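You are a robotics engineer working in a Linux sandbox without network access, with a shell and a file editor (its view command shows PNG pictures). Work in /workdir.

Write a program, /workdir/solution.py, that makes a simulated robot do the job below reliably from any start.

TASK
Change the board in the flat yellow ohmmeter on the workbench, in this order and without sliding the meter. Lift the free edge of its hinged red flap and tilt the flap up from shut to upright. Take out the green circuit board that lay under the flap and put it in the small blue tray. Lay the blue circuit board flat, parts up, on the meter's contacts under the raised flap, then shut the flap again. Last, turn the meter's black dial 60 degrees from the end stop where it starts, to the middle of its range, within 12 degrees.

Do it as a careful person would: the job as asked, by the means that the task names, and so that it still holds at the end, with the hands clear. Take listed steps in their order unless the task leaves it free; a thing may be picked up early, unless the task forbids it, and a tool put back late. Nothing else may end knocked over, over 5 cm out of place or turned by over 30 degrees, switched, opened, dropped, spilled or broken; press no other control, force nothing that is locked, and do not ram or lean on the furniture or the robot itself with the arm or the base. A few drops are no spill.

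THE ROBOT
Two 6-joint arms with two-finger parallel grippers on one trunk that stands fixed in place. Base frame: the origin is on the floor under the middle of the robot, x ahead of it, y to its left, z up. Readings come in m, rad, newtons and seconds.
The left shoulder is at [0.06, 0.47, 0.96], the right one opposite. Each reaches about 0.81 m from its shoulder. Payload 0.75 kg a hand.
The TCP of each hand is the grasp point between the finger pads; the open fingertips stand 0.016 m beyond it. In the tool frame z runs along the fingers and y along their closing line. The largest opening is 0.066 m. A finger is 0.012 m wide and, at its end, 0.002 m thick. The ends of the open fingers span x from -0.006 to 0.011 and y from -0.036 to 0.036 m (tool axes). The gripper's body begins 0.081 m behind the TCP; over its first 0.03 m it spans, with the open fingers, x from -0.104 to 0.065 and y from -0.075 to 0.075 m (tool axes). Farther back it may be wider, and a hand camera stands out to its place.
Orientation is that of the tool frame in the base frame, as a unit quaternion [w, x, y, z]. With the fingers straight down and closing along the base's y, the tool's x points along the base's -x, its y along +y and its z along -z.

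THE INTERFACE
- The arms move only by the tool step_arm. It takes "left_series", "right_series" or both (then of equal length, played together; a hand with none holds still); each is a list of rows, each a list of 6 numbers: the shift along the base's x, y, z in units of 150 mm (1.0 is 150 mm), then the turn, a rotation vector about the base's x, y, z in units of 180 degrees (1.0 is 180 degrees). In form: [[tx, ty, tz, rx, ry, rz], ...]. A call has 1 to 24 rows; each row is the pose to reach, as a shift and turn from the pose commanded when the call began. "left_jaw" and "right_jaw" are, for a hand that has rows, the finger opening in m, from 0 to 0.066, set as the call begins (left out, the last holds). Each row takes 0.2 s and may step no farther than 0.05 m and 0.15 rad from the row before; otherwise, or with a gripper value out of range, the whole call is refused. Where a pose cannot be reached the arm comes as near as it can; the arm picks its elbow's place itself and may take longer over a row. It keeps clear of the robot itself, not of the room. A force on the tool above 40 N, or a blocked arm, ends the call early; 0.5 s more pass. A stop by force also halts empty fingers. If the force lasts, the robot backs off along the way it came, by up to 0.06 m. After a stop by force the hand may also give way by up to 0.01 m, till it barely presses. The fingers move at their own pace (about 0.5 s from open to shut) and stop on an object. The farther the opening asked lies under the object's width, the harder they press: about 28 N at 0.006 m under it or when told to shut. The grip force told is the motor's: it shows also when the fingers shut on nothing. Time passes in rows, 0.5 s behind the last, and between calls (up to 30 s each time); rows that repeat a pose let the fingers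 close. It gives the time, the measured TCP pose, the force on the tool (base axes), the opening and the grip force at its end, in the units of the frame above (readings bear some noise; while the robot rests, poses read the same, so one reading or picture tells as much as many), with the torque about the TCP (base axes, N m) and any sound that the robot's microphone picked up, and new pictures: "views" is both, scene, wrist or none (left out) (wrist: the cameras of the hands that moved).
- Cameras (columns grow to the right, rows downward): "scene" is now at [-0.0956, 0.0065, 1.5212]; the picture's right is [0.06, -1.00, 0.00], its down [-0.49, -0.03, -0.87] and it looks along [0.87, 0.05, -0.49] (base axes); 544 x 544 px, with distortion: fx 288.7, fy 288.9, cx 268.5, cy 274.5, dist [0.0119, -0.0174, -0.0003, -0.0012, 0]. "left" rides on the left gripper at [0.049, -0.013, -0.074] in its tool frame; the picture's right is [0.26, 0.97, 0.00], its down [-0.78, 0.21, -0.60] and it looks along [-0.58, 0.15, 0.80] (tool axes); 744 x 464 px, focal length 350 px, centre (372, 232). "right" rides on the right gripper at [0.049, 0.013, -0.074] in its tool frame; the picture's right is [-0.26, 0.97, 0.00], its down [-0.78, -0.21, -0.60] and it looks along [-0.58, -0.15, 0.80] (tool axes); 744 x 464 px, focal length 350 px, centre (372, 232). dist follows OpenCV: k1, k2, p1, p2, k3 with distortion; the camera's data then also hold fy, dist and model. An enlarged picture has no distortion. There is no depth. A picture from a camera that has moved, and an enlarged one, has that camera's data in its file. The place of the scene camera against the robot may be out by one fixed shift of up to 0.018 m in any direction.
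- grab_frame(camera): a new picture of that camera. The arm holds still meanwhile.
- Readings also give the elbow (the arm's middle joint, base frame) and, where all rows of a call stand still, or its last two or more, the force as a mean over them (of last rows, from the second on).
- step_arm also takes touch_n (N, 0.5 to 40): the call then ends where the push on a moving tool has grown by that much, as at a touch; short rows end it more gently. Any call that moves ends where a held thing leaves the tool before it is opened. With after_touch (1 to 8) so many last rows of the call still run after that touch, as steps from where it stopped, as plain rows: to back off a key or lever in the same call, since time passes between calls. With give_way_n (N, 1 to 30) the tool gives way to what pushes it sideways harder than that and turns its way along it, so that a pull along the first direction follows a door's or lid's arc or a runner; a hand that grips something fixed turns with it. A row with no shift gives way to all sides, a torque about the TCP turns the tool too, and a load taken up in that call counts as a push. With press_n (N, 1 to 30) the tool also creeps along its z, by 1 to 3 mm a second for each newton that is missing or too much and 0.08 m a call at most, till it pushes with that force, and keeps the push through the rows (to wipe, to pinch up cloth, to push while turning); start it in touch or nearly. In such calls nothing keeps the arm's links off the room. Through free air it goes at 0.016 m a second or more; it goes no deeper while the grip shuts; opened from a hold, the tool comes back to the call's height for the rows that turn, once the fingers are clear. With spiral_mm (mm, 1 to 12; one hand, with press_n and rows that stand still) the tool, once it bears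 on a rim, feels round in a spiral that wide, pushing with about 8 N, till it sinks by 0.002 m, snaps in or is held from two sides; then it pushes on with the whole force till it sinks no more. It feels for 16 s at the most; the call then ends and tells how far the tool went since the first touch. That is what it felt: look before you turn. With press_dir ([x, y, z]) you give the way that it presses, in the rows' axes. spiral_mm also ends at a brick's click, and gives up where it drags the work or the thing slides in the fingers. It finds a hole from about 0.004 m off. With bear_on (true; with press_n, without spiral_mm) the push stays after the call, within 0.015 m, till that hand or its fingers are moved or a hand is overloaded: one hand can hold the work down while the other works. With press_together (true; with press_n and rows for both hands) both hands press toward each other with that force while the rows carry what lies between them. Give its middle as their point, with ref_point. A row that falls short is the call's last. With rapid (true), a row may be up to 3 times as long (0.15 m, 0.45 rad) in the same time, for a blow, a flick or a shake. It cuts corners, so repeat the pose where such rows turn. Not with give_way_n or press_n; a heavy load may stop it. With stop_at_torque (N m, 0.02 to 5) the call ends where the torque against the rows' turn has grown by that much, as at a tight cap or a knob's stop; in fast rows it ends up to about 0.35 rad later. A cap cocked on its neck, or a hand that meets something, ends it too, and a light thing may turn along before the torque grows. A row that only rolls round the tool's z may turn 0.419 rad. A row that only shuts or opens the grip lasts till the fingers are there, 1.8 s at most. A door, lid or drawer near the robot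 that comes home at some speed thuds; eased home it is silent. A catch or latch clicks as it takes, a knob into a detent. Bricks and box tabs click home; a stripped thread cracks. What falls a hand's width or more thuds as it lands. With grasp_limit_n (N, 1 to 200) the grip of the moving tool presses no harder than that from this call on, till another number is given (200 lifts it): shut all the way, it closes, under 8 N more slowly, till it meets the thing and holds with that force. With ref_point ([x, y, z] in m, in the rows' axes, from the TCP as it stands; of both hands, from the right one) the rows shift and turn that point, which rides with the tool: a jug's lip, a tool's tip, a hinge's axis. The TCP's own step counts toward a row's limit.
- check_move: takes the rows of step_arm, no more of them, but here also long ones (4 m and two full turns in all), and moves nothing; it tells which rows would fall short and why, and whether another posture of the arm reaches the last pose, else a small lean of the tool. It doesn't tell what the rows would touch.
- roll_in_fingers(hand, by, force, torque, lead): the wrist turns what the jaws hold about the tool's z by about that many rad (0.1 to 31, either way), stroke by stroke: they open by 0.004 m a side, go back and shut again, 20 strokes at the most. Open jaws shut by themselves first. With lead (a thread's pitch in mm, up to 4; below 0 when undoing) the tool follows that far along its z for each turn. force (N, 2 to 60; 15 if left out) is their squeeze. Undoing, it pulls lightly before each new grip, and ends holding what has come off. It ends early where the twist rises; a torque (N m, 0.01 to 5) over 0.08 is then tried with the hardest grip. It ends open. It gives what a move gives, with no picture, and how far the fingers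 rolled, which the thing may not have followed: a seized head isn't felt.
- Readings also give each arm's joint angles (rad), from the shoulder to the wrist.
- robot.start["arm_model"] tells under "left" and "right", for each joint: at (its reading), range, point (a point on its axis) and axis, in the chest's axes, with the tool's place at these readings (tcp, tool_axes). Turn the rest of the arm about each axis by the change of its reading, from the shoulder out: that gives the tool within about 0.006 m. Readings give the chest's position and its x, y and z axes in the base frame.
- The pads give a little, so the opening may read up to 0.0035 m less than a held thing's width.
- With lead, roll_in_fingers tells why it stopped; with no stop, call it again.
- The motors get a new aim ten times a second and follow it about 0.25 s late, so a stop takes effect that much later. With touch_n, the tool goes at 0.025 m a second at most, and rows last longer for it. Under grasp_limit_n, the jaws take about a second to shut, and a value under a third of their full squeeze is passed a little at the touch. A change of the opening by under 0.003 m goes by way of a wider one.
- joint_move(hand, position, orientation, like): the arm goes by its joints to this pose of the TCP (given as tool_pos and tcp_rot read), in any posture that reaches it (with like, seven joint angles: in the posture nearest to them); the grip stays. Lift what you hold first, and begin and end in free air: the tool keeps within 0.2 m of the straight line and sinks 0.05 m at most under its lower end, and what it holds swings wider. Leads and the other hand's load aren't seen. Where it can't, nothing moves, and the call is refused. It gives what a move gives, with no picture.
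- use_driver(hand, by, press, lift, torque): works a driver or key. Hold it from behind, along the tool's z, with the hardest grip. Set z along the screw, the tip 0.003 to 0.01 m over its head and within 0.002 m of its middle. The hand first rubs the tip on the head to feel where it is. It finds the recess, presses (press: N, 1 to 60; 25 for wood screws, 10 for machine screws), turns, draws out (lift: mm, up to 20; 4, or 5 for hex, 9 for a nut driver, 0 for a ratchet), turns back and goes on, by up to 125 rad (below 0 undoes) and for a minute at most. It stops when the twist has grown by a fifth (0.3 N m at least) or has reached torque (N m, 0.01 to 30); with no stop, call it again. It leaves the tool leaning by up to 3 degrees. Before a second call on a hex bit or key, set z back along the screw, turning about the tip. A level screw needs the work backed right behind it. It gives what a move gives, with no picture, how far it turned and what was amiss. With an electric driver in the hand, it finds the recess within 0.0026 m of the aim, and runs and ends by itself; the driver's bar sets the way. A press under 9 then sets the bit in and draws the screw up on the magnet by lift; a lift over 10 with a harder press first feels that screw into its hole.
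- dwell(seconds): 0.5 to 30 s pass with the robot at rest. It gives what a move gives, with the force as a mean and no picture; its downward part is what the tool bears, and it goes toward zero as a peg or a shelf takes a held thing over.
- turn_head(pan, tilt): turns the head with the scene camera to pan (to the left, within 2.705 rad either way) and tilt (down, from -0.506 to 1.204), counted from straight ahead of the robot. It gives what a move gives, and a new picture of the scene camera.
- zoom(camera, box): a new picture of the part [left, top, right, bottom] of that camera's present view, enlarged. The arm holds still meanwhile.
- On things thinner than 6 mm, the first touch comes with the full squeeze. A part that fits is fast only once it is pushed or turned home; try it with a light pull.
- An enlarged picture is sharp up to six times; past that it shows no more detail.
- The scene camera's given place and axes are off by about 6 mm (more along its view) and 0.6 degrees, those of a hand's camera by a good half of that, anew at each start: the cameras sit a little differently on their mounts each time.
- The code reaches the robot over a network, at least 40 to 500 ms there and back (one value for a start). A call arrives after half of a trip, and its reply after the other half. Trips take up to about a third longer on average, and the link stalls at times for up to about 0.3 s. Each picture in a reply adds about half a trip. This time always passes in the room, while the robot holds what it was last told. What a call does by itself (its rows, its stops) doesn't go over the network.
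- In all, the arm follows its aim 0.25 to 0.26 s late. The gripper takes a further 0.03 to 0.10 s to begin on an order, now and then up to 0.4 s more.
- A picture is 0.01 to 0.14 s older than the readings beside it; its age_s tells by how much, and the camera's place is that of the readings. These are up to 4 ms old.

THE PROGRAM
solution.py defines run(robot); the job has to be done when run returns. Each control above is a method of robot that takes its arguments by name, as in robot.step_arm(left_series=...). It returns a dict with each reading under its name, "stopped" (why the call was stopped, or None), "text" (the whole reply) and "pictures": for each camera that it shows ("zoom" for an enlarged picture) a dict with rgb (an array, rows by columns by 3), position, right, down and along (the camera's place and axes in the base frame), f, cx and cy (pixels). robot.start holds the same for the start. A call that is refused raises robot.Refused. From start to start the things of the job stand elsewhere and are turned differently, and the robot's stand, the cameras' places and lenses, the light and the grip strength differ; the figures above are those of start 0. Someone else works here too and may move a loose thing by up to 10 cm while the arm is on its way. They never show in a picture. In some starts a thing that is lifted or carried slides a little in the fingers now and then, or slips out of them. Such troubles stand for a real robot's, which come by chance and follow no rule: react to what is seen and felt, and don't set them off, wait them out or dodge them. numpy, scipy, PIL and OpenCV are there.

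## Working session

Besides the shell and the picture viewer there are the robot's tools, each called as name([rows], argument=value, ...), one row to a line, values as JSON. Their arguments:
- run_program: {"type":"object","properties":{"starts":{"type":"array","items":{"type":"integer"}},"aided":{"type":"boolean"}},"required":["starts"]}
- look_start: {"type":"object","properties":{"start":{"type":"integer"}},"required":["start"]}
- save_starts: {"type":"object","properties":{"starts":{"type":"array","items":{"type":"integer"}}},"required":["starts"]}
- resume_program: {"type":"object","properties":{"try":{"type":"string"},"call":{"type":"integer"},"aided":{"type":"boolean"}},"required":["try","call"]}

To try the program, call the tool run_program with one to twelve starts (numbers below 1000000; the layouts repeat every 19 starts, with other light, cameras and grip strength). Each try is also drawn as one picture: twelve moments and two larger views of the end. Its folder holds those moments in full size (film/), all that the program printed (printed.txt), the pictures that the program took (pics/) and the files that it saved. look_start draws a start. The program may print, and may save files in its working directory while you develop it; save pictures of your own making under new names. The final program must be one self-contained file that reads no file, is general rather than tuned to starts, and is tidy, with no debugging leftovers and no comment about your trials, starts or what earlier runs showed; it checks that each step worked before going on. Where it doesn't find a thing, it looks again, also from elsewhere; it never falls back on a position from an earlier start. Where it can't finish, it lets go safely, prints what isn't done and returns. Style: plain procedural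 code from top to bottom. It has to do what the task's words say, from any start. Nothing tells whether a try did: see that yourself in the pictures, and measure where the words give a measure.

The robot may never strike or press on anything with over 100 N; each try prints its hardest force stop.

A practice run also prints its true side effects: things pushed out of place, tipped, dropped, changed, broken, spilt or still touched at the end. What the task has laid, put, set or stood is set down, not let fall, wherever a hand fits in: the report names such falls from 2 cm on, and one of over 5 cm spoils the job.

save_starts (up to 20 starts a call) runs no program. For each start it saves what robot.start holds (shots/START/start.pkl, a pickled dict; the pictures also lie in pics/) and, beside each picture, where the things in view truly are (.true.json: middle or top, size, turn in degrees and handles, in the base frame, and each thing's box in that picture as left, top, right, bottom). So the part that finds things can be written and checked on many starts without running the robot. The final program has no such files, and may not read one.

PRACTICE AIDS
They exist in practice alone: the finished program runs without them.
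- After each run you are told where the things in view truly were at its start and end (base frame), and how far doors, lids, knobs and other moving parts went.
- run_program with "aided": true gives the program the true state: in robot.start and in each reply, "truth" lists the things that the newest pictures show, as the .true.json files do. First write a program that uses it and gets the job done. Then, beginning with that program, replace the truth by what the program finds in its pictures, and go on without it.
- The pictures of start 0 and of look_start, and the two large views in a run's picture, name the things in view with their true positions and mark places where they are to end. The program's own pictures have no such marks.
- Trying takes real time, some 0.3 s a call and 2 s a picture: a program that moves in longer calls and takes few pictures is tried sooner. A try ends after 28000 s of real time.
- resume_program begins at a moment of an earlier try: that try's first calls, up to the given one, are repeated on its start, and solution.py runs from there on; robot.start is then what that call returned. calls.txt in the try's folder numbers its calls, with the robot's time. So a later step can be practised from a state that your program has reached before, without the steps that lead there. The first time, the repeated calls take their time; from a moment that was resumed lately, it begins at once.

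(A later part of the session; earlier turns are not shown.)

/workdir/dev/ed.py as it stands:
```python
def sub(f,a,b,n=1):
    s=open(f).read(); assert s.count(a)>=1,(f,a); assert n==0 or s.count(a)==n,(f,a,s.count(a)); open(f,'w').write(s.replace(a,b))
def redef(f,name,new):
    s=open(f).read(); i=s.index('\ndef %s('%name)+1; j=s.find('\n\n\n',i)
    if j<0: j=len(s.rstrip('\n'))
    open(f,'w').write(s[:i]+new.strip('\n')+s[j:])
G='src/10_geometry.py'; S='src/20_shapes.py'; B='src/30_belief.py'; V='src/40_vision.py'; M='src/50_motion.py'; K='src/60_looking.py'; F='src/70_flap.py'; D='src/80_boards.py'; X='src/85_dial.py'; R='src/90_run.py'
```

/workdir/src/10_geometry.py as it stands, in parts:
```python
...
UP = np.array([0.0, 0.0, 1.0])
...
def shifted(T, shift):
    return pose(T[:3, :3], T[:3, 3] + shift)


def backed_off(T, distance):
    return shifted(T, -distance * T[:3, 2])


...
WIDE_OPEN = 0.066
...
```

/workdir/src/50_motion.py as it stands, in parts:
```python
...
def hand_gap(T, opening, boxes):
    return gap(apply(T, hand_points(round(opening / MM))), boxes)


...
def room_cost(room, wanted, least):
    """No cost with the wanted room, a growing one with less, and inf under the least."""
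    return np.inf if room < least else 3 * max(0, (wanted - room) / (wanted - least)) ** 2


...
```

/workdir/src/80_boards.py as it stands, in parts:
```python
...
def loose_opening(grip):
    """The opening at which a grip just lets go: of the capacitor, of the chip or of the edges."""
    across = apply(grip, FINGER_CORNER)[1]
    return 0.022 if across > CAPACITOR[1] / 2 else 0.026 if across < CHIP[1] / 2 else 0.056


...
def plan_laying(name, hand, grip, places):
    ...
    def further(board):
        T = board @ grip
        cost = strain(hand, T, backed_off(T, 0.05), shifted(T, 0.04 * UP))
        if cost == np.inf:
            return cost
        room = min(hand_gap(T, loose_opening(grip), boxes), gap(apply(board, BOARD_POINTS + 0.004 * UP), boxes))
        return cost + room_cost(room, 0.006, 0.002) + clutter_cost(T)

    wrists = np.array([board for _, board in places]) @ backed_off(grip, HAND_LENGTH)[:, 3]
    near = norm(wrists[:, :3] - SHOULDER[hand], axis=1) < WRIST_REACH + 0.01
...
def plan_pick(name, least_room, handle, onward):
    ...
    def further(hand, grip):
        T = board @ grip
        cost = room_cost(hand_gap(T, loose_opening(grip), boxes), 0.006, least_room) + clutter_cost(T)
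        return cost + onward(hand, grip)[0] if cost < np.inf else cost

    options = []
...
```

```bash
cd /workdir; export OMP_NUM_THREADS=1 OPENBLAS_NUM_THREADS=1; python3 dev/p5.py | sed 's/ [0-9]*s / /g' > /tmp/before.txt
cat > /tmp/e.py <<'EOF'
exec(open('dev/ed.py').read())
sub(D,"""        return cost + onward(hand, grip)[0] if cost < np.inf else cost
""","""        if cost == np.inf:
            return cost
        in_and_out = min(hand_gap(backed_off(T, 0.05), WIDE_OPEN, boxes),
                         hand_gap(shifted(T, 0.05 * UP), loose_opening(grip), boxes))
        return cost + 2 * room_cost(max(in_and_out, 0), 0.012, 0) + onward(hand, grip)[0]
""")
EOF
python3 /tmp/e.py; (python3 dev/p5.py | sed 's/ [0-9]*s / /g' > /tmp/after.txt &  timeout 400 python3 dev/p8.py 39 $(seq 1000 1120) > /tmp/f1.txt 2>&1; wait); diff /tmp/before.txt /tmp/after.txt | cut -c1-200; grep -c OK /tmp/f1.txt; grep -v OK /tmp/f1.txt; grep -E "^(1006|1007|1024|1027|1035|1037|39)\(" /tmp/f1.txt; grep -E "h(1|2)[0-9][0-9] " /tmp/f1.txt
```

```text
2c2
< 1 | l 35/33 c25.0 r291 c2 h98 g16 lay 128/33 z4 r286 | l 43/33 c25.0 r420 c3 h76 g14 lay 70/33 z34 r293
---
> 1 | l 35/33 c25.0 r291 c2 h98 g16 lay 128/33 z4 r286 | l 48/33 c25.0 r427 c3 h76 g12 lay 75/33 z34 r302
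121
1046(1) BAD b[  85 -126] R492 | l -110/41 c25.0 r530 0s CARRY NONE lay -80/41 z34 r359
39(1) OK b[ 149 -107] R532 | l -62/37 c25.0 r479 0s c3 h195 g25 5s lay -45/37 z34 r283
1006(1) OK b[ 135 -101] R518 | l -59/37 c25.0 r466 0s c2 h235 g41 4s lay -25/37 z34 r245
1007(1) OK b[  93 -129] R500 | l -87/41 c25.0 r496 0s c3 h195 g25 3s lay -55/41 z34 r302
1024(1) OK b[ 135 -123] R529 | l -71/37 c25.0 r497 0s c3 h195 g19 4s lay -40/37 z34 r273
1027(1) OK b[ 122 -129] R522 | l -78/37 c25.0 r505 0s c3 h195 g25 4s lay -35/37 z34 r263
1035(1) OK b[ 139 -116] R528 | l -72/37 c25.0 r493 0s c3 h195 g16 4s lay -55/37 z34 r304
1037(1) OK b[ 136 -120] R528 | l -73/37 c25.0 r497 0s c3 h195 g18 4s lay -50/37 z34 r293
39(1) OK b[ 149 -107] R532 | l -62/37 c25.0 r479 0s c3 h195 g25 5s lay -45/37 z34 r283
1002(1) OK b[ 115 -114] R508 | l -73/41 c25.0 r476 0s c3 h195 g14 3s lay -55/41 z34 r302
1006(1) OK b[ 135 -101] R518 | l -59/37 c25.0 r466 0s c2 h235 g41 4s lay -25/37 z34 r245
1007(1) OK b[  93 -129] R500 | l -87/41 c25.0 r496 0s c3 h195 g25 3s lay -55/41 z34 r302
1010(1) OK b[ 102 -103] R492 | l -71/37 c25.0 r464 0s c3 h195 g25 3s lay -30/37 z34 r253
1011(1) OK b[ 157 -113] R542 | l -47/29 c25.0 r473 0s c3 h156 g16 4s lay -10/29 z34 r249
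1012(1) OK b[154 -96] R530 | l -46/29 c25.0 r463 0s c3 h156 g9 4s lay -10/29 z34 r249
1015(1) OK b[125 -99] R508 | l -62/37 c25.0 r456 0s c2 h235 g41 4s lay -40/37 z34 r273
1023(1) OK b[139 -83] R512 | l -53/37 c25.0 r443 0s c3 h195 g18 4s lay -40/37 z34 r273
1024(1) OK b[ 135 -123] R529 | l -71/37 c25.0 r497 0s c3 h195 g19 4s lay -40/37 z34 r273
1026(1) OK b[  99 -128] R504 | l -85/41 c25.0 r492 0s c3 h195 g25 2s lay -65/41 z34 r325
1027(1) OK b[ 122 -129] R522 | l -78/37 c25.0 r505 0s c3 h195 g25 4s lay -35/37 z34 r263
1035(1) OK b[ 139 -116] R528 | l -72/37 c25.0 r493 0s c3 h195 g16 4s lay -55/37 z34 r304
1037(1) OK b[ 136 -120] R528 | l -73/37 c25.0 r497 0s c3 h195 g18 4s lay -50/37 z34 r293
1038(1) OK b[ 131 -132] R530 | l -76/37 c25.0 r504 0s c3 h195 g25 4s lay -45/37 z34 r283
1042(1) OK b[ 124 -113] R515 | l -69/37 c25.0 r476 0s c3 h195 g13 3s lay -45/37 z34 r283
1052(1) OK b[ 156 -118] R543 | l -45/33 c25.0 r462 0s c3 h156 g11 4s lay -15/33 z34 r241
1057(1) OK b[ 107 -107] R498 | l -73/37 c25.0 r469 0s c3 h195 g25 3s lay -40/37 z34 r273
1059(1) OK b[  90 -122] R494 | l -94/37 c25.0 r499 0s c3 h195 g19 3s lay -65/37 z34 r325
1066(1) OK b[124 -88] R502 | l -60/33 c25.0 r447 0s c2 h236 g41 3s lay -40/33 z34 r278
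1073(1) OK b[147 -85] R519 | l -54/33 c25.0 r459 0s c2 h236 g41 4s lay -30/33 z34 r262
1095(1) OK b[  88 -126] R494 | l -98/37 c25.0 r508 0s c3 h195 g22 3s lay -65/37 z34 r325
1108(1) OK b[  91 -104] R484 | l -78/37 c25.0 r465 0s c3 h195 g25 4s lay -40/37 z34 r273
1109(1) OK b[  97 -126] R501 | l -103/29 c25.0 r515 0s c3 h196 g23 3s lay -60/29 z34 r317
1120(1) OK b[ 156 -110] R539 | l -50/33 c25.0 r467 0s c3 h156 g12 3s lay -25/33 z34 r254
```

```bash
cd /workdir && ls && ls dev src && wc -l src/*.py solution.py && diff -r src src_043 | head -200
```

```text
__pycache__
cases
dev
pics
runs
shots
solution.py
src
src_020
src_023
src_025
src_026
src_034
src_040
src_043
start0
dev:
base0.py
base1.py
build.py
c1.py
c2.py
c3.py
c4.py
c5.py
c6.py
c7.py
c8.py
c9.py
chip.py
collect.py
d116.py
d137.py
d64.py
d65.py
d88.py
data.py
dialstat.py
drop.py
dump.py
e1.py
e2.py
e3.py
e4.py
e5.py
ed.py
edgestat.py
f1.py
f2.py
final.py
final_026.py
final_034.py
final_037.py
final_038.py
final_043.py
fit0.pkl
fit1.pkl
full.py
hyst.py
kin.py
lag2.py
lag3.py
lag4.py
lag5.py
lag6.py
lagdata.py
lagplot.py
layouts.py
lg.sh
lib.py
model.py
mont.py
moved.py
p1.py
p2.py
p3.py
p4.py
p5.py
p6.py
p7.py
p8.py
plot.py
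replay.py
s1.py
s2.py
s4.py
s5.py
slide.py
sm.sh
t1.py
t2.py
t263.py
t263b.py
t263c.py
t277.py
t289.py
t3.py
t324.py
t4.py
t5.py
t6.py
t7.py
tail.py
tr.py
trays.py
u1.py
u2.py
u3.py
v1.py
vis.py
wedge.py

src:
10_geometry.py
20_shapes.py
30_belief.py
40_vision.py
50_motion.py
60_looking.py
70_flap.py
80_boards.py
85_dial.py
90_run.py
   122 src/10_geometry.py
   116 src/20_shapes.py
   135 src/30_belief.py
   390 src/40_vision.py
   313 src/50_motion.py
   190 src/60_looking.py
    75 src/70_flap.py
   344 src/80_boards.py
    56 src/85_dial.py
    79 src/90_run.py
  1793 solution.py
  3613 total
diff -r src/50_motion.py src_043/50_motion.py
233,234c233
<     back, side = locate('meter')[:3, :2].T
<     off_flap = side * np.sign((start[:3, 3] - apply(locate('meter'), HINGE)) @ side)
---
>     back = locate('meter')[:3, 0]
247,248c246
<     for rise, pull, swerve in itertools.product(
<             (0, 0.008, 0.016, 0.03, 0.05, 0.08, 0.12, 0.16), (0, 0.015, 0.03, 0.05), (0, 0.035, 0.07)):
---
>     for rise, pull in itertools.product((0, 0.008, 0.016, 0.03, 0.05, 0.08, 0.12), (0, 0.015, 0.03, 0.05)):
251d248
<         first = shifted(first, swerve * off_flap)
259,260c256
<         options += [(40 * rise + 30 * (pull + swerve) + cost, functools.partial(further, way), way)
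<                     for cost, way in ways]
---
>         options += [(40 * rise + 30 * pull + cost, functools.partial(further, way), way) for cost, way in ways]
diff -r src/80_boards.py src_043/80_boards.py
49,50c49,50
<     """Poses for putting a board by, in groups: on the pad, beside the meter, and right under where it is now."""
<     here = locate(name)
---
>     """Poses for putting a board by: on the pad, or else beside the meter, well back from the bench's edge."""
>     here = locate(name)[:3, 3]
53,55c53
<     beside = [(10 * norm((T - here)[:3, 3]), T) for T in spots if support_level(T[:3, 3]) == 0]
<     floor = locate('meter')[2, 3] + support_level(here[:3, 3])
<     return parking_places(name), beside, [(0, pose(rot_z(bearing(here[:3, 0])), np.r_[here[:2, 3], floor]))]
---
>     return parking_places(name) + [(20 + 10 * norm(T[:3, 3] - here), T) for T in spots if support_level(T[:3, 3]) == 0]
127,131c125
<         if cost == np.inf:
<             return cost
<         in_and_out = min(hand_gap(backed_off(T, 0.05), WIDE_OPEN, boxes),
<                          hand_gap(shifted(T, 0.05 * UP), loose_opening(grip), boxes))
<         return cost + 2 * room_cost(max(in_and_out, 0), 0.012, 0) + onward(hand, grip)[0]
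---
>         return cost + onward(hand, grip)[0] if cost < np.inf else cost
diff -r src/90_run.py src_043/90_run.py
31,38d30
< def put_by(hand, name):
<     for places in spare_places(name):
<         board = plan_laying(name, hand, grip_of(name), places)[1]
<         if board is not None and plan_carry(hand, locate(hand), shifted(board @ grip_of(name), 0.02 * UP)):
<             return lay(name, hand, board, 'meter')
<     raise RuntimeError(f'there is no safe place for the {NOUN[name]}')
< 
< 
44c36,39
<             put_by(hand, name)
---
>             board = plan_laying(name, hand, grip_of(name), spare_places(name))[1]
>             if board is None:
>                 raise RuntimeError(f'there is no safe place for the {NOUN[name]}')
>             lay(name, hand, board, 'meter')
```

```bash
cd /workdir && cat src/80_boards.py
```

```text
# ---------------------------------------------------------------- the boards
# A board is taken by its capacitor, which can be gripped from any side, or failing that by its chip. Where that arm
# cannot reach the goal, the other hand takes it over by its edges. A grip is a tool pose in the board's frame.

GOAL = {'green': 'tray', 'blue': 'meter'}
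TILTS = rad(np.arange(25, 62, 4))
IN_HAND = (0.04, 0.04, 0.06, 0.0015, 0.0015, 0.0015)
GRIP_POINT = np.array([6, 0, 13]) * MM
LAID = (0.01, 0.01, 0.08, 0.003, 0.003, 0.0007)
HANDLES = [(CAPACITOR + 0.002 * UP, rad(np.arange(0, 360, 5))),
           (CHIP, rad(np.add.outer((0, 90, 180, 270), (-10, 0, 10)).ravel()))]


def grip_at(place, azimuth, tilt):
    """The grip that has the fingers' lowest corners on either side of this place on a board."""
    axes = pointing(azimuth, tilt)
    return pose(axes, place - axes @ FINGER_CORNER)


def loose_opening(grip):
    """The opening at which a grip just lets go: of the capacitor, of the chip or of the edges."""
    across = apply(grip, FINGER_CORNER)[1]
    return 0.022 if across > CAPACITOR[1] / 2 else 0.026 if across < CHIP[1] / 2 else 0.056


def tilt_cost(tilt):
    return ((tilt - rad(33)) / rad(18)) ** 2


def resting_places(name):
    """The poses that a board may be let go in, each with a cost for being askew, off centre or not quite down."""
    support = locate(GOAL[name])
    if name == 'blue':
        return [(0, support @ pose(rot_z(yaw), PAD)) for yaw in rad([-90, 90])]
    yaws = rad(np.arange(0, 360, 7.5))
    return [(3 * wrap(yaw, np.pi / 2) ** 2 + 50 * abs(shift) + 300 * lift,
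             support @ pose(rot_z(yaw), TRAY_FLOOR) @ pose(position=(shift, 0, lift)))
            for yaw, shift, lift in itertools.product(yaws, (-0.006, 0, 0.006), (0, 0.004, 0.008))]


def parking_places(name):
    """Poses on the pad for changing the grip on a board, each with a cost for the turn that is then left to do."""
    period = np.pi if name == 'blue' else 2 * np.pi
    return [(4 * abs(wrap(yaw + np.pi / 2, period)), locate('meter') @ pose(rot_z(yaw), PAD - (0.01, 0, 0)))
            for yaw in rad(np.arange(0, 360, 10))]


def spare_places(name):
    """Poses for putting a board by, in groups: on the pad, beside the meter, and right under where it is now."""
    here = locate(name)
    grid = itertools.product(rad(np.arange(0, 360, 15)), (0.03, 0.06), (1, -1), np.arange(0.15, 0.36, 0.04))
    spots = [locate('meter') @ pose(rot_z(yaw), (back, side * aside, 0)) for yaw, back, side, aside in grid]
    beside = [(10 * norm((T - here)[:3, 3]), T) for T in spots if support_level(T[:3, 3]) == 0]
    floor = locate('meter')[2, 3] + support_level(here[:3, 3])
    return parking_places(name), beside, [(0, pose(rot_z(bearing(here[:3, 0])), np.r_[here[:2, 3], floor]))]


def plan_laying(name, hand, grip, places):
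    """The best of these places to let go of a board in this grip, as (cost, pose). Turning it right round costs."""
    boxes = obstacles(skip=(name, 'bench', 'pad'))
    least_tip_height = 0.0 if loose_opening(grip) > 0.05 else BOARD_THICKNESS
    under = max(0, least_tip_height - apply(grip, FINGER_CORNER)[2]) * UP

    def further(board):
        T = board @ grip
        cost = strain(hand, T, backed_off(T, 0.05), shifted(T, 0.04 * UP))
        if cost == np.inf:
            return cost
        room = min(hand_gap(T, loose_opening(grip), boxes), gap(apply(board, BOARD_POINTS + 0.004 * UP), boxes))
        return cost + room_cost(room, 0.006, 0.002) + clutter_cost(T)

    wrists = np.array([board for _, board in places]) @ backed_off(grip, HAND_LENGTH)[:, 3]
    near = norm(wrists[:, :3] - SHOULDER[hand], axis=1) < WRIST_REACH + 0.01
    heading = locate(name)[:3, 0]
    places = [(cost + 10 * max(0, -0.4 - heading @ board[:3, 0]), shifted(board, under))
              for cost, board in itertools.compress(places, near)]
    return cheapest([(cost, functools.partial(further, board), board) for cost, board in places])


def edge_grips(name, hand):
    """The edge grips in which a hand can take a board to its goal, with their costs."""
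    places = resting_places(name)
    grips = [(tilt_cost(tilt), grip_at((-0.016 * np.cos(azimuth), 0, -0.0035), azimuth, tilt))
             for azimuth in (0, np.pi) for tilt in TILTS]
    grips = [(cost + plan_laying(name, hand, grip, places)[0], grip) for cost, grip in grips]
    return [(cost, grip) for cost, grip in grips if cost < np.inf]


def plan_meeting(name, giver, grip, taker_grips):
    """Where to hold a board for the other hand, low over the bench, as (cost, (board pose, the taker's grip))."""
    taker = other_hand(giver)
    loose = loose_opening(grip)
    taker_grips = [(cost + room_cost(gap_between_hands(taken, WIDE_OPEN, grip, loose), 0.022, 0.008), taken)
                   for cost, taken in taker_grips]
    taker_grips = sorted((entry for entry in taker_grips if entry[0] < np.inf), key=lambda entry: entry[0])[:2]
    boxes = obstacles(skip=(name,))
    meter = locate('meter')

    def further(board, taken):
        room = gap(apply(board, BOARD_POINTS), boxes)
        room = min(room, hand_gap(board @ grip, loose, boxes)) if room > 0.01 else room
        room = min(room, hand_gap(board @ taken, WIDE_OPEN, boxes)) if room > 0.01 else room
        return room_cost(room, 0.018, 0.01)

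    options = []
    headings = rad([40, 50, 60, 70] if taker_grips else [])
    for back, side, lean, heading in itertools.product(
            (-0.03, -0.01), np.arange(-0.06, 0.22, 0.02), rad([0, 12, 24]), headings):
        yaw = heading * (1 if giver == 'right' else -1) - bearing(grip[:3, 2])
        board = pose(rot_y(-lean) @ rot_z(yaw), apply(meter, (back, side, 0.07)))
        giver_cost = strain(giver, board @ grip, backed_off(board @ grip, 0.05))
        for cost, taken in taker_grips if giver_cost < np.inf else []:
            cost += giver_cost + strain(taker, board @ taken, backed_off(board @ taken, 0.06)) - 20 * back + 2 * lean
            for rise in (-0.03, -0.015, 0, 0.015):
                raised = shifted(board, rise * UP)
                options.append((cost + 30 * rise + 1, functools.partial(further, raised, taken), (raised, taken)))
    return cheapest(options, 8)


def plan_pick(name, least_room, handle, onward):
    """The best way to take a board by a handle, as (cost, (hand, grip)); onward gives the cost of what follows."""
    board, boxes = locate(name), obstacles(skip=(name, 'bench', 'pad'))

    def further(hand, grip):
        T = board @ grip
        cost = room_cost(hand_gap(T, loose_opening(grip), boxes), 0.006, least_room) + clutter_cost(T)
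        if cost == np.inf:
            return cost
        in_and_out = min(hand_gap(backed_off(T, 0.05), WIDE_OPEN, boxes),
                         hand_gap(shifted(T, 0.05 * UP), loose_opening(grip), boxes))
        return cost + 2 * room_cost(max(in_and_out, 0), 0.012, 0) + onward(hand, grip)[0]

    options = []
    place, azimuths = handle
    for hand, azimuth, tilt in itertools.product(HANDS, azimuths, TILTS):
        grip = grip_at(place, azimuth, tilt)
        T = board @ grip
        cost = strain(hand, T, backed_off(T, 0.05), shifted(T, 0.03 * UP)) + tilt_cost(tilt)
        options.append((cost, functools.partial(further, hand, grip), (hand, grip)))
    return cheapest(options)


def plan_route(name):
    """The hand and grip that bring a board to its goal: at one go, else by both hands, else via the pad."""
    resting, parking = resting_places(name), parking_places(name)
    taker_grips = functools.lru_cache(functools.partial(edge_grips, name))
    routes = [lambda hand, grip: plan_laying(name, hand, grip, resting),
              lambda hand, grip: plan_meeting(name, hand, grip, taker_grips(other_hand(hand))),
              lambda hand, grip: plan_laying(name, hand, grip, parking)]
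    for least_room, handle, onward in itertools.product((0.002, -0.001), HANDLES, routes):
        plan = plan_pick(name, least_room, handle, onward)[1]
        if plan is not None:
            return plan
    return None


def take(hand, name, grip):
    attach(name, hand, locate(name), IN_HAND)
    world['level'] = grip[2, :3]
    world['lost'].discard(name)


def turned_in_hand(board, turn):
    return pose(position=GRIP_POINT) @ small_pose(np.r_[turn, 0, 0, 0]) @ pose(position=-GRIP_POINT) @ board


def grip_of(name):
    """The tool's pose on a held board. A sag does not count, since the board rights itself as it is set down."""
    board = world['pose'][name]
    axis = np.cross(board[:3, 2], world['level'])
    sag = np.arctan2(norm(axis), board[:3, 2] @ world['level'])
    return inv(turned_in_hand(board, axis / (norm(axis) + 1e-9) * sag))


def holds(hand, name):
    """Whether the board is still between the fingers. How it sits there is measured anew."""
    view = hand_view(hand)
    if opening_mm(hand) < 3:
        return False
    loosen(name, IN_HAND)
    sight('meter', view, GOOD_FIT)
    share, lesson = match(name, view)
    if share < GOOD_FIT:
        board = inv(grip_of(name))
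        guesses = [locate(hand) @ turned_in_hand(turned_in_hand(board, yaw * world['level']), (0, sag, 0))
                   for yaw in rad(np.arange(-30, 31, 10)) for sag in rad(np.arange(-48, 49, 8))]
        if discover(name, view, hand, guesses, 1.5 * np.array(IN_HAND), max(FAIR_FIT, share + 0.1)):
            return True
    if share >= FAIR_FIT:
        correct(*lesson)
    else:
        sight(name, scene_view(locate(name)[:3, 3]), GOOD_FIT)
    return True


def sits_firm(hand, name, seat):
    """Whether the board is still held, and has hardly turned from this pose in the hand."""
    return holds(hand, name) and norm(pose_step(inv(seat) @ world['pose'][name])[:3]) < rad(6)


def carry(hand, name, goal):
    """Take a held board to a tool pose, and say whether it sat firm all the way.

    A board that tips in the fingers can drag the tray along, so near the tray go in short legs and look after each.
    """
    stations = plan_carry(hand, locate(hand), goal)
    if stations is None:
        raise RuntimeError(f'the {hand} hand finds no clear way for the board')
    seat, tray = world['pose'][name], obstacles(skip=('bench', 'meter') + BOARDS)
    path = between([locate(hand), *stations, goal], 0.014, 0.056)
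    leg, unwatched = [], 0.0
    for last, T in zip([locate(hand)] + path, path):
        leg.append(T)
        if gap(apply(T @ seat, BOARD_POINTS), tray) < 0.035:
            unwatched += norm(((T - last) @ seat)[:2, 3])
        if unwatched > 0.018 or T is path[-1]:
            glide(hand, *leg, stride=0.015)
            if not sits_firm(hand, name, seat):
                return False
            leg, unwatched = [], 0.0
    return True


def make_room(hand, place):
    if norm(locate(hand)[:3, 3] - place) < 0.2:
        withdraw(hand)


def pick(name, hand, grip):
    world['lost'].add(name)
    withdraw(other_hand(hand))
    travel(hand, backed_off(locate(name) @ grip, 0.05))
    if not look(hand, name):
        return
    glide(hand, backed_off(locate(name) @ grip, 0.015), opening=loose_opening(grip))
    if look(hand, name):
        close_in(hand, locate(name) @ grip, backed_off(locate(name) @ grip, 0.015))
        if 0.003 < set_opening(hand, 0) < 0.016:
            take(hand, name, grip)
            glide(hand, shifted(locate(hand), 0.012 * UP), stride=0.004)
            return
        set_opening(hand, loose_opening(grip))
    glide(hand, backed_off(locate(hand), 0.05))


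def hand_over(name, giver, board, taken):
    taker, loose = other_hand(giver), loose_opening(grip_of(name))
    make_room(taker, board[:3, 3])
    if not carry(giver, name, board @ inv(world['pose'][name])):
        return
    travel(taker, backed_off(locate(name) @ taken, 0.06))
    if not sits_firm(giver, name, world['pose'][name]) or not look(taker, name):
        return
    glide(taker, backed_off(locate(name) @ taken, 0.025), stride=0.008)
    if look(taker, name) and doubt(taker, name) < 0.003:
        close_in(taker, locate(name) @ taken, backed_off(locate(name) @ taken, 0.025))
        if 0.044 < set_opening(taker, 0) < 0.054:
            take(taker, name, taken)
            set_opening(giver, loose)
            glide(giver, backed_off(locate(giver), 0.06), stride=0.008)
            return
        set_opening(taker, WIDE_OPEN)
    glide(taker, backed_off(locate(taker), 0.05))


def lay(name, hand, board, support):
    """Set the held board down at this pose on its support, let go and back away.

    A support that does not show from over it is first sought anew; if it then stays hidden, that find holds.
    """
    local = inv(locate(support)) @ board
    floor = support_level(board[:3, 3])
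    sag = -apply(grip_of(name) @ world['pose'][name], BOARD_POINTS)[:, 2].min()
    hover = sag + (0.042 - local[2, 3] if support == 'tray' else 0.02)

    def target(height):
        return shifted(locate(support) @ local @ grip_of(name), height * UP)

    make_room(other_hand(hand), board[:3, 3])
    if not carry(hand, name, target(hover)):
        return
    if not look(hand, support) and support not in world['sought']:
        world['lost'].add(support)
        world['sought'].add(support)
        return
    world['sought'].discard(support)
    glide(hand, target(hover - 0.005), target(0.007), stride=0.005)
    glide(hand, target(0), stride=0.003)
    set_opening(hand, loose_opening(grip_of(name)))
    attach(name, support, shifted(locate(support) @ local, (floor - local[2, 3]) * UP), LAID)
    world['lost'] |= {support, name}
    raised = shifted(locate(hand), 0.006 * UP)
    glide(hand, raised, backed_off(raised, 0.045), stride=0.006)
    if look(hand, support, name):
        world['lost'] -= {support, name}


def in_place(name, slack=1.0):
    board = inv(locate(GOAL[name])) @ locate(name)
    if name == 'green':
        return (np.abs(apply(board, SHAPES[name][0]['points'])) < (0.055, 0.05, 0.02)).all()
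    centred = (np.abs(board[:3, 3] - PAD) < slack * np.array([0.005, 0.005, 0.003])).all()
    return centred and abs(board[0, 0]) < slack * 0.14 and board[2, 2] > 0.995


def pass_on(name, hand):
    """Take a held board to its goal if this hand can; else give it to the other hand, or park it for a new grip."""
    board = plan_laying(name, hand, grip_of(name), resting_places(name))[1]
    if board is not None:
        return lay(name, hand, board, GOAL[name])
    meeting = plan_meeting(name, hand, inv(world['pose'][name]), edge_grips(name, other_hand(hand)))[1]
    if meeting is not None:
        return hand_over(name, hand, *meeting)
    board = plan_laying(name, hand, grip_of(name), parking_places(name))[1]
    if board is not None:
        return lay(name, hand, board, 'meter')
    raise RuntimeError(f'the {NOUN[name]} has no way on')


def advance(name):
    """Do what comes next for a board that is not yet in place."""
    hand = world['parent'][name]
    trace('state', name, hand)
    if hand not in HANDS:
        plan = plan_route(name)
        if plan is None:
            world['lost'] |= {name, GOAL[name]}
            raise RuntimeError(f'the {NOUN[name]} is out of reach')
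        pick(name, *plan)
    elif holds(hand, name):
        pass_on(name, hand)
    else:
        get_clear(hand)


def move_board(name):
    for turn in range(24):
        attempt(find_lost)
        if not world['lost'] and world['parent'][name] not in HANDS and in_place(name, 1 + turn / 24):
            return
        attempt(advance, name)
    raise RuntimeError(f'the {NOUN[name]} does not get into place')
```

```bash
cd /workdir && cat src/50_motion.py src/90_run.py
```

```text
# ---------------------------------------------------------------- reach and clearance

MACHINE_ZONES = ((0.135, 0.05), (0.155, 0.1), (0.185, 1.0))


def other_hand(hand):
    return HANDS[1 - HANDS.index(hand)]


def strain(hand, *poses):
    """How awkward the worst of these tool poses is for an arm; inf if one is out of its reach."""
    worst = 0.0
    for T in poses:
        T = shifted(T, -world['pose'][hand + ' base'][:3, 3])
        reach = norm(wrist_offset(hand, T))
        q = joints_for(hand, T) if reach < WRIST_REACH else None
        if q is None or (q < JOINT_LOW).any() or (q > JOINT_HIGH).any():
            return np.inf
        overreach = max(0, (reach - world['easy reach'][hand]) / 0.007)
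        worst = max(worst, max(0, (reach - 0.57) / 0.02) ** 2 + overreach ** 2 + max(0, (0.45 - q[4]) / 0.2) ** 2)
    return worst


def obstacles(skip=()):
    """The bench and the things on it as boxes, but for the named things and pieces."""
    boxes = [(inv(locate('bench')), np.array([-9, -9, -1.0]), np.array([9, 9, 0.0]))] if 'bench' not in skip else []
    for name in THINGS:
        if name in skip or not known(name):
            continue
        T = locate(name)
        groups = [(T, TRAY_WALLS if name == 'tray' else SHAPES[name])]
        if name == 'meter':
            groups.append((T @ flap_pose(world['flap']), FLAP_SHAPE))
        boxes += [(inv(frame), piece['points'].min(0), piece['points'].max(0))
                  for frame, pieces in groups for piece in pieces if piece['name'] not in skip]
    return boxes


def machine_zones():
    """Boxes round the machines at the back of the bench, from their distances behind the meter and their heights."""
    if not known('meter'):
        return []
    return [(inv(locate('meter')), np.array([back, -9, -1]), np.array([9, 9, top])) for back, top in MACHINE_ZONES]


def gap(points, boxes):
    """The least distance from points in the base frame to the boxes; below zero inside one."""
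    least = np.inf
    for back, low, high in boxes:
        local = back[:3, :3] @ points.T + back[:3, 3:]
        outside = np.maximum(low[:, None] - local, local - high[:, None])
        distance = norm(np.maximum(outside, 0), axis=0) + np.minimum(np.maximum.reduce(outside), 0)
        least = min(least, distance.min())
    return least


def hand_gap(T, opening, boxes):
    return gap(apply(T, hand_points(round(opening / MM))), boxes)


def clutter_cost(T):
    """A cost for a hand's body coming low over the small things on the bench, or in among the machines."""
    body = np.vstack([piece['points'] for piece in hand_shape(0)[4:]])
    height = apply(inv(locate('bench')) @ T, body)[:, 2].min()
    return 2 * room_cost(height, 0.02, 0.008) + 40 * max(0, 0.01 - hand_gap(T, 0.022, machine_zones()))


def gap_between_hands(T, opening, other_T, other_opening):
    points = apply(inv(other_T) @ T, hand_points(round(opening / MM)))
    return min((piece['planes'][:, :3] @ points.T + piece['planes'][:, 3:]).max(0).min()
               for piece in hand_shape(round(other_opening / MM)))


def room_cost(room, wanted, least):
    """No cost with the wanted room, a growing one with less, and inf under the least."""
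    return np.inf if room < least else 3 * max(0, (wanted - room) / (wanted - least)) ** 2


def cheapest(options, enough=40):
    """The best of (quick cost, function for a further cost, choice), as (cost, choice); else (inf, None)."""
    best = (np.inf, None)
    for cost, further, choice in sorted(options, key=lambda option: option[0]):
        if cost >= best[0] or enough == 0:
            break
        cost += further()
        enough -= cost < np.inf
        if cost < best[0]:
            best = (cost, choice)
    return best


# ---------------------------------------------------------------- moving the arms

def load_of(hand):
    return next((name for name in BOARDS if known(name) and world['parent'][name] == hand), None)


def readings_for(hand, T):
    return joints_for(hand, inv(locate(hand + ' base')) @ T) - world['joint error'][hand]


def lag(hand, q):
    """How far each joint's command has to lead its reading, while the angle falls and while it rises."""
    radius = norm(wrist_offset(hand, tool_pose(hand, q))[:2])
    falling = [-0.0027, -0.0135 - 0.0715 * radius, -0.016, -0.003, -0.0035, -0.003]
    rising = [0.0027, -0.006, -0.0005, 0.003, 0.0025, 0.003]
    return np.array([falling, rising])


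def jump(hand, q):
    """Go to these joint readings by the robot's own joint move, which also fixes the commanded pose anew."""
    command = q + lag(hand, q).mean(0)
    T = tool_pose(hand, command)
    x, y, z, w = Rotation.from_matrix(T[:3, :3]).as_quat().tolist()
    note(world['robot'].joint_move(hand=hand, position=T[:3, 3].tolist(), orientation=[w, x, y, z],
                                   like=np.insert(command * JOINT_SIGN[hand], 2, 0).tolist()))
    world['command'][hand] = command


def play(hand, commands, opening=None, **options):
    """Send joint commands as rows. Raises InterruptedError if the arm is stopped or falls short."""
    rows = []
    for a, b in zip([world['command'][hand]] + commands, commands):
        step = pose_step(inv(tool_pose(hand, a)) @ tool_pose(hand, b))
        count = int(max(norm(step[3:]) / 0.045, norm(step[:3]) / 0.135)) + 1
        rows += [a + (b - a) * i / count for i in range(1, count + 1)]
    if opening is not None:
        options[hand + '_jaw'] = opening
    for first in range(0, len(rows), 24):
        origin = tool_pose(hand, world['command'][hand])
        targets = [tool_pose(hand, q) for q in rows[first:first + 24]]
        options[hand + '_series'] = [
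            np.r_[(T[:3, 3] - origin[:3, 3]) / 0.15, pose_step(T @ inv(origin))[:3] / np.pi].tolist() for T in targets]
        reply = note(world['robot'].step_arm(**options))
        world['command'][hand] = rows[first:first + 24][-1]
        if reply['stopped'] or 'out of reach' in reply['text']:
            trace('stop', hand, reply)
            if 'force' in reply['text'].split('\n')[0] and norm(wrist_offset(hand, locate(hand))) > 0.57:
                world['easy reach'][hand] -= 0.007
            jump(hand, joint_readings(hand))
            raise InterruptedError(hand)


def follow(hand, path, opening=None):
    """Lead an arm through joint readings, allowing for the friction of its joints."""
    q = joint_readings(hand)
    lead = world['command'][hand] - q
    commands = []
    for target in path:
        falling, rising = lag(hand, target)
        lead = np.clip(lead + (rising - falling) * (target - q) / 0.002, falling, rising)
        commands.append(target + lead)
        q = target
    play(hand, commands + commands[-1:], opening)
    trace('move', hand, q)


def glide(hand, *poses, stride=0.012, opening=None):
    """Move the tool along straight legs through these true poses, one stride in each row."""
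    path = between([locate(hand), *poses], stride, 4 * stride)
    follow(hand, [readings_for(hand, T) for T in path], opening)


def close_in(hand, T, start, tolerance=0.0028):
    """Glide to a pose, and give the distance by which it is missed in the end.

    Friction spoils small corrections, so after a miss go back to the start and come again, aiming off.
    """
    aim = T
    for misses in range(3):
        if misses:
            glide(hand, start)
        glide(hand, aim, stride=0.005)
        miss = locate(hand)[:3, 3] - T[:3, 3]
        if norm(miss) < tolerance:
            break
        aim = shifted(aim, -0.7 * np.clip(miss, -0.004, 0.004))
    return norm(miss)


def set_opening(hand, opening):
    """Move only the fingers, and give the opening that they come to."""
    play(hand, [world['command'][hand]] * 4, opening)
    return world['reply'][hand + '_opening']


def swing_path(hand, poses):
    """Joint readings along legs that are straight in the joints."""
    marks = [joint_readings(hand)] + [readings_for(hand, T) for T in poses]
    path = []
    for a, b in zip(marks, marks[1:]):
        distance = norm(tool_pose(hand, a)[:3, 3] - tool_pose(hand, b)[:3, 3])
        count = int(max(distance / 0.028, np.abs(b - a).max() / 0.1)) + 1
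        path += [a + (b - a) * i / count for i in range(1, count + 1)]
    return path


def travel(hand, goal, opening=WIDE_OPEN):
    """Take an empty hand to a pose in free air, by the shortest way that keeps clear."""
    start = locate(hand)
    boxes, zones, other = obstacles(), machine_zones(), other_hand(hand)
    other_pose = locate(other)

    def room(T):
        between_hands = gap_between_hands(T, opening, other_pose, opening_mm(other) * MM)
        return np.array([min(hand_gap(T, opening, boxes), between_hands), hand_gap(T, opening, zones)])

    def drawn_in(T, rise, pull):
        outward = np.r_[wrist_offset(hand, T)[:2], 0]
        return shifted(T, rise * UP - pull * outward / norm(outward))

    wanted = np.minimum(0.025, np.minimum(room(start), room(goal)) - 0.003)
    best = (np.inf, None)
    detours = sorted(itertools.product((0.03, 0.06, 0.1, 0.15, 0.2), (0.02, 0.06, 0.1, 0.16)), key=sum)
    for rise, pull in [(0, 0)] + detours:
        stations = [T for T in (drawn_in(start, rise, pull), drawn_in(goal, rise, pull)) if strain(hand, T) < np.inf]
        path = swing_path(hand, stations * (rise > 0) + [goal])
        base = locate(hand + ' base')
        least = np.min([room(base @ tool_pose(hand, q + world['joint error'][hand])) for q in path], axis=0)
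        if least[0] >= min(wanted[0], 0.003):
            best = min(best, ((wanted - least).max(), path), key=lambda entry: entry[0])
        if best[0] <= 0:
            break
    if best[1] is None:
        raise RuntimeError(f'the {hand} hand finds no clear way')
    follow(hand, best[1], opening)


def plan_carry(hand, start, goal):
    """The stations on a held board's way between two tool poses: as low as the things allow, if need be round them."""
    points = np.vstack([hand_points(opening_mm(hand)), apply(world['pose'][load_of(hand)], BOARD_POINTS)])
    boxes = obstacles(skip=(load_of(hand),))
    back, side = locate('meter')[:3, :2].T
    off_flap = side * np.sign((start[:3, 3] - apply(locate('meter'), HINGE)) @ side)

    def room(*poses):
        return min(gap(apply(T, points), boxes) for T in [poses[0]] + between(poses, 0.008, 0.1))

    def further(stations):
        cost = strain(hand, *between([start, *stations], 0.012, 0.1)[1:])
        if cost == np.inf or any(room(end, station) < min(0.005, room(end) - 0.002)
                                 for end, station in ((start, stations[0]), (goal, stations[-1]))):
            return np.inf
        return cost / 4 + room_cost(room(*stations), 0.016, 0.004)

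    options = []
    for rise, pull, swerve in itertools.product(
            (0, 0.008, 0.016, 0.03, 0.05, 0.08, 0.12, 0.16), (0, 0.015, 0.03, 0.05), (0, 0.035, 0.07)):
        height = max(start[2, 3], goal[2, 3]) + rise
        first, last = [shifted(T, (height - T[2, 3]) * UP - pull * back) for T in (start, goal)]
        first = shifted(first, swerve * off_flap)
        behind = (first[:3, 3] - last[:3, 3]) @ back
        ways = [(0, [first, last])]
        if abs(behind) > 0.03:
            corner = (first if behind > 0 else last)[:3, 3] - abs(behind) * back
            step = pose_step(inv(first) @ last)
            ways += [(0.3, [first, pose((first @ small_pose(share * step))[:3, :3], corner), last])
                     for share in (0, 0.5, 1)]
        options += [(40 * rise + 30 * (pull + swerve) + cost, functools.partial(further, way), way)
                    for cost, way in ways]
    return cheapest(options)[1]


def rest_pose(hand):
    """Folded near its shoulder, out of the head's view of the work."""
    outward = 1 if hand == 'left' else -1
    facing = bearing(locate('head')[:3, 2])
    waist = facing + 0.15 * outward if outward * facing < 0.5 else facing - 1.3 * outward
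    return tool_pose(hand, np.array([np.clip(waist, -0.6, 0.6), -0.55, 1.9, 0, 1.6, 0]))


def withdraw(hand):
    if load_of(hand) is None and norm(locate(hand)[:3, 3] - rest_pose(hand)[:3, 3]) > 0.05:
        travel(hand, rest_pose(hand))


def hold_aside(hand, place, distance):
    """Whether a held board could be taken along the bench to this distance from a place, toward the hand's own side."""
    T = locate(hand)
    along = locate('meter')[:3, 1] * (1 if hand == 'left' else -1)
    rise = max(0, locate('bench')[2, 3] + 0.07 - T[2, 3])
    goal = shifted(T, ((place - T[:3, 3]) @ along + distance) * along + rise * UP)
    stations = plan_carry(hand, T, goal)
    if stations is not None:
        glide(hand, *stations, stride=0.015)
    return stations is not None


def get_clear(hand, ways_tried=0):
    """After a stop: lift a held board a little, or let go and draw the fingers back, or else in or up."""
    T, name = locate(hand), load_of(hand)
    if name is not None and opening_mm(hand) >= 3:
        ways = [0.01 * UP, -0.015 * T[:3, 2], np.zeros(3)]
    else:
        if name is not None:
            world['lost'].add(name)
            attach(name, 'bench', locate(name), LEANING)
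        set_opening(hand, min(WIDE_OPEN, opening_mm(hand) * MM + 0.012))
        outward = np.r_[wrist_offset(hand, T)[:2], 0]
        ways = [-0.04 * T[:3, 2], -0.04 * outward / norm(outward), 0.03 * UP]
    glide(hand, shifted(T, ways[ways_tried]), stride=0.008)


def attempt(action, *arguments):
    """Do an action. If an arm is stopped in it, get that arm clear; the caller then sees how things stand."""
    for ways_tried in range(4):
        try:
            return action(*arguments)
        except InterruptedError as stop:
            action, arguments = get_clear, (stop.args[0], ways_tried)
    raise RuntimeError(f'the {arguments[0]} arm is stuck')


# ---------------------------------------------------------------- the job

def survey():
    face(world['robot'].start['head pan, tilt'][0], 0.75)
    for hand in HANDS:
        jump(hand, readings_for(hand, rest_pose(hand)))
    find('meter')
    to_meter = locate('meter')[:3, 3] - locate('head')[:3, 3]
    face(bearing(to_meter), np.arctan2(-to_meter[2], norm(to_meter[:2])))
    attach('green', 'meter', locate('meter') @ pose(rot_z(-np.pi / 2), PAD), (0.004, 0.004, 0.05, 0.003, 0.003, 0.0003))
    world['lost'] |= {'tray', 'blue'}
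    attempt(find_lost)
    for hand in HANDS:
        attempt(get_bearings, hand)


def check_all():
    """Draw both hands back and look the finished work over."""
    if abs(wrap(measure_dial() - DIAL_MIDDLE)) > rad(10):
        raise RuntimeError('the dial is off the middle')
    if measure_flap() > rad(4):
        raise RuntimeError('the flap is not shut')
    for name in ('tray',) + BOARDS:
        loosen(name, NUDGED)
        if not sight(name, scene_view(locate(name)[:3, 3])):
            find(name)
        if name in BOARDS and not in_place(name, 2):
            raise RuntimeError(f'the {NOUN[name]} is out of its place')


def put_by(hand, name):
    for places in spare_places(name):
        board = plan_laying(name, hand, grip_of(name), places)[1]
        if board is not None and plan_carry(hand, locate(hand), shifted(board @ grip_of(name), 0.02 * UP)):
            return lay(name, hand, board, 'meter')
    raise RuntimeError(f'there is no safe place for the {NOUN[name]}')


def let_go(hand):
    """Set down what a hand still holds in a safe place, and draw the hand back."""
    for _ in range(4):
        name = load_of(hand)
        if name is not None and holds(hand, name):
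            put_by(hand, name)
    if load_of(hand) is not None or opening_mm(hand) < 60:
        get_clear(hand)
    withdraw(hand)


def succeeds(step):
    """Do a step of the job. If it fails in any way, say why, let go and draw the hands back."""
    try:
        step()
        return True
    except Exception as trouble:
        print(f'Trouble: {trouble}.')
    for hand in HANDS:
        try:
            attempt(let_go, hand)
        except Exception as trouble:
            print(f'The {hand} hand could not be drawn back: {trouble}.')
    return False


def run(robot):
    steps = [('find the things', survey),
             ('raise the flap', lambda: set_flap(UPRIGHT, rad(9))),
             ('put the green board in the tray', lambda: move_board('green')),
             ('lay the blue board on the contacts', lambda: move_board('blue')),
             ('shut the flap', lambda: set_flap(0.0, SHUT)),
             ('turn the dial', lambda: set_dial(DIAL_MIDDLE)),
             ('confirm the result', check_all)]
    begin(robot)
    for number, (_, step) in enumerate(steps):
        if not any(succeeds(step) for _ in range(3)):
            print(f"Not done: {', '.join(words for words, _ in steps[number:])}.")
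            return
        trace('done', number)
    print('The board is changed and the dial is set.')
```

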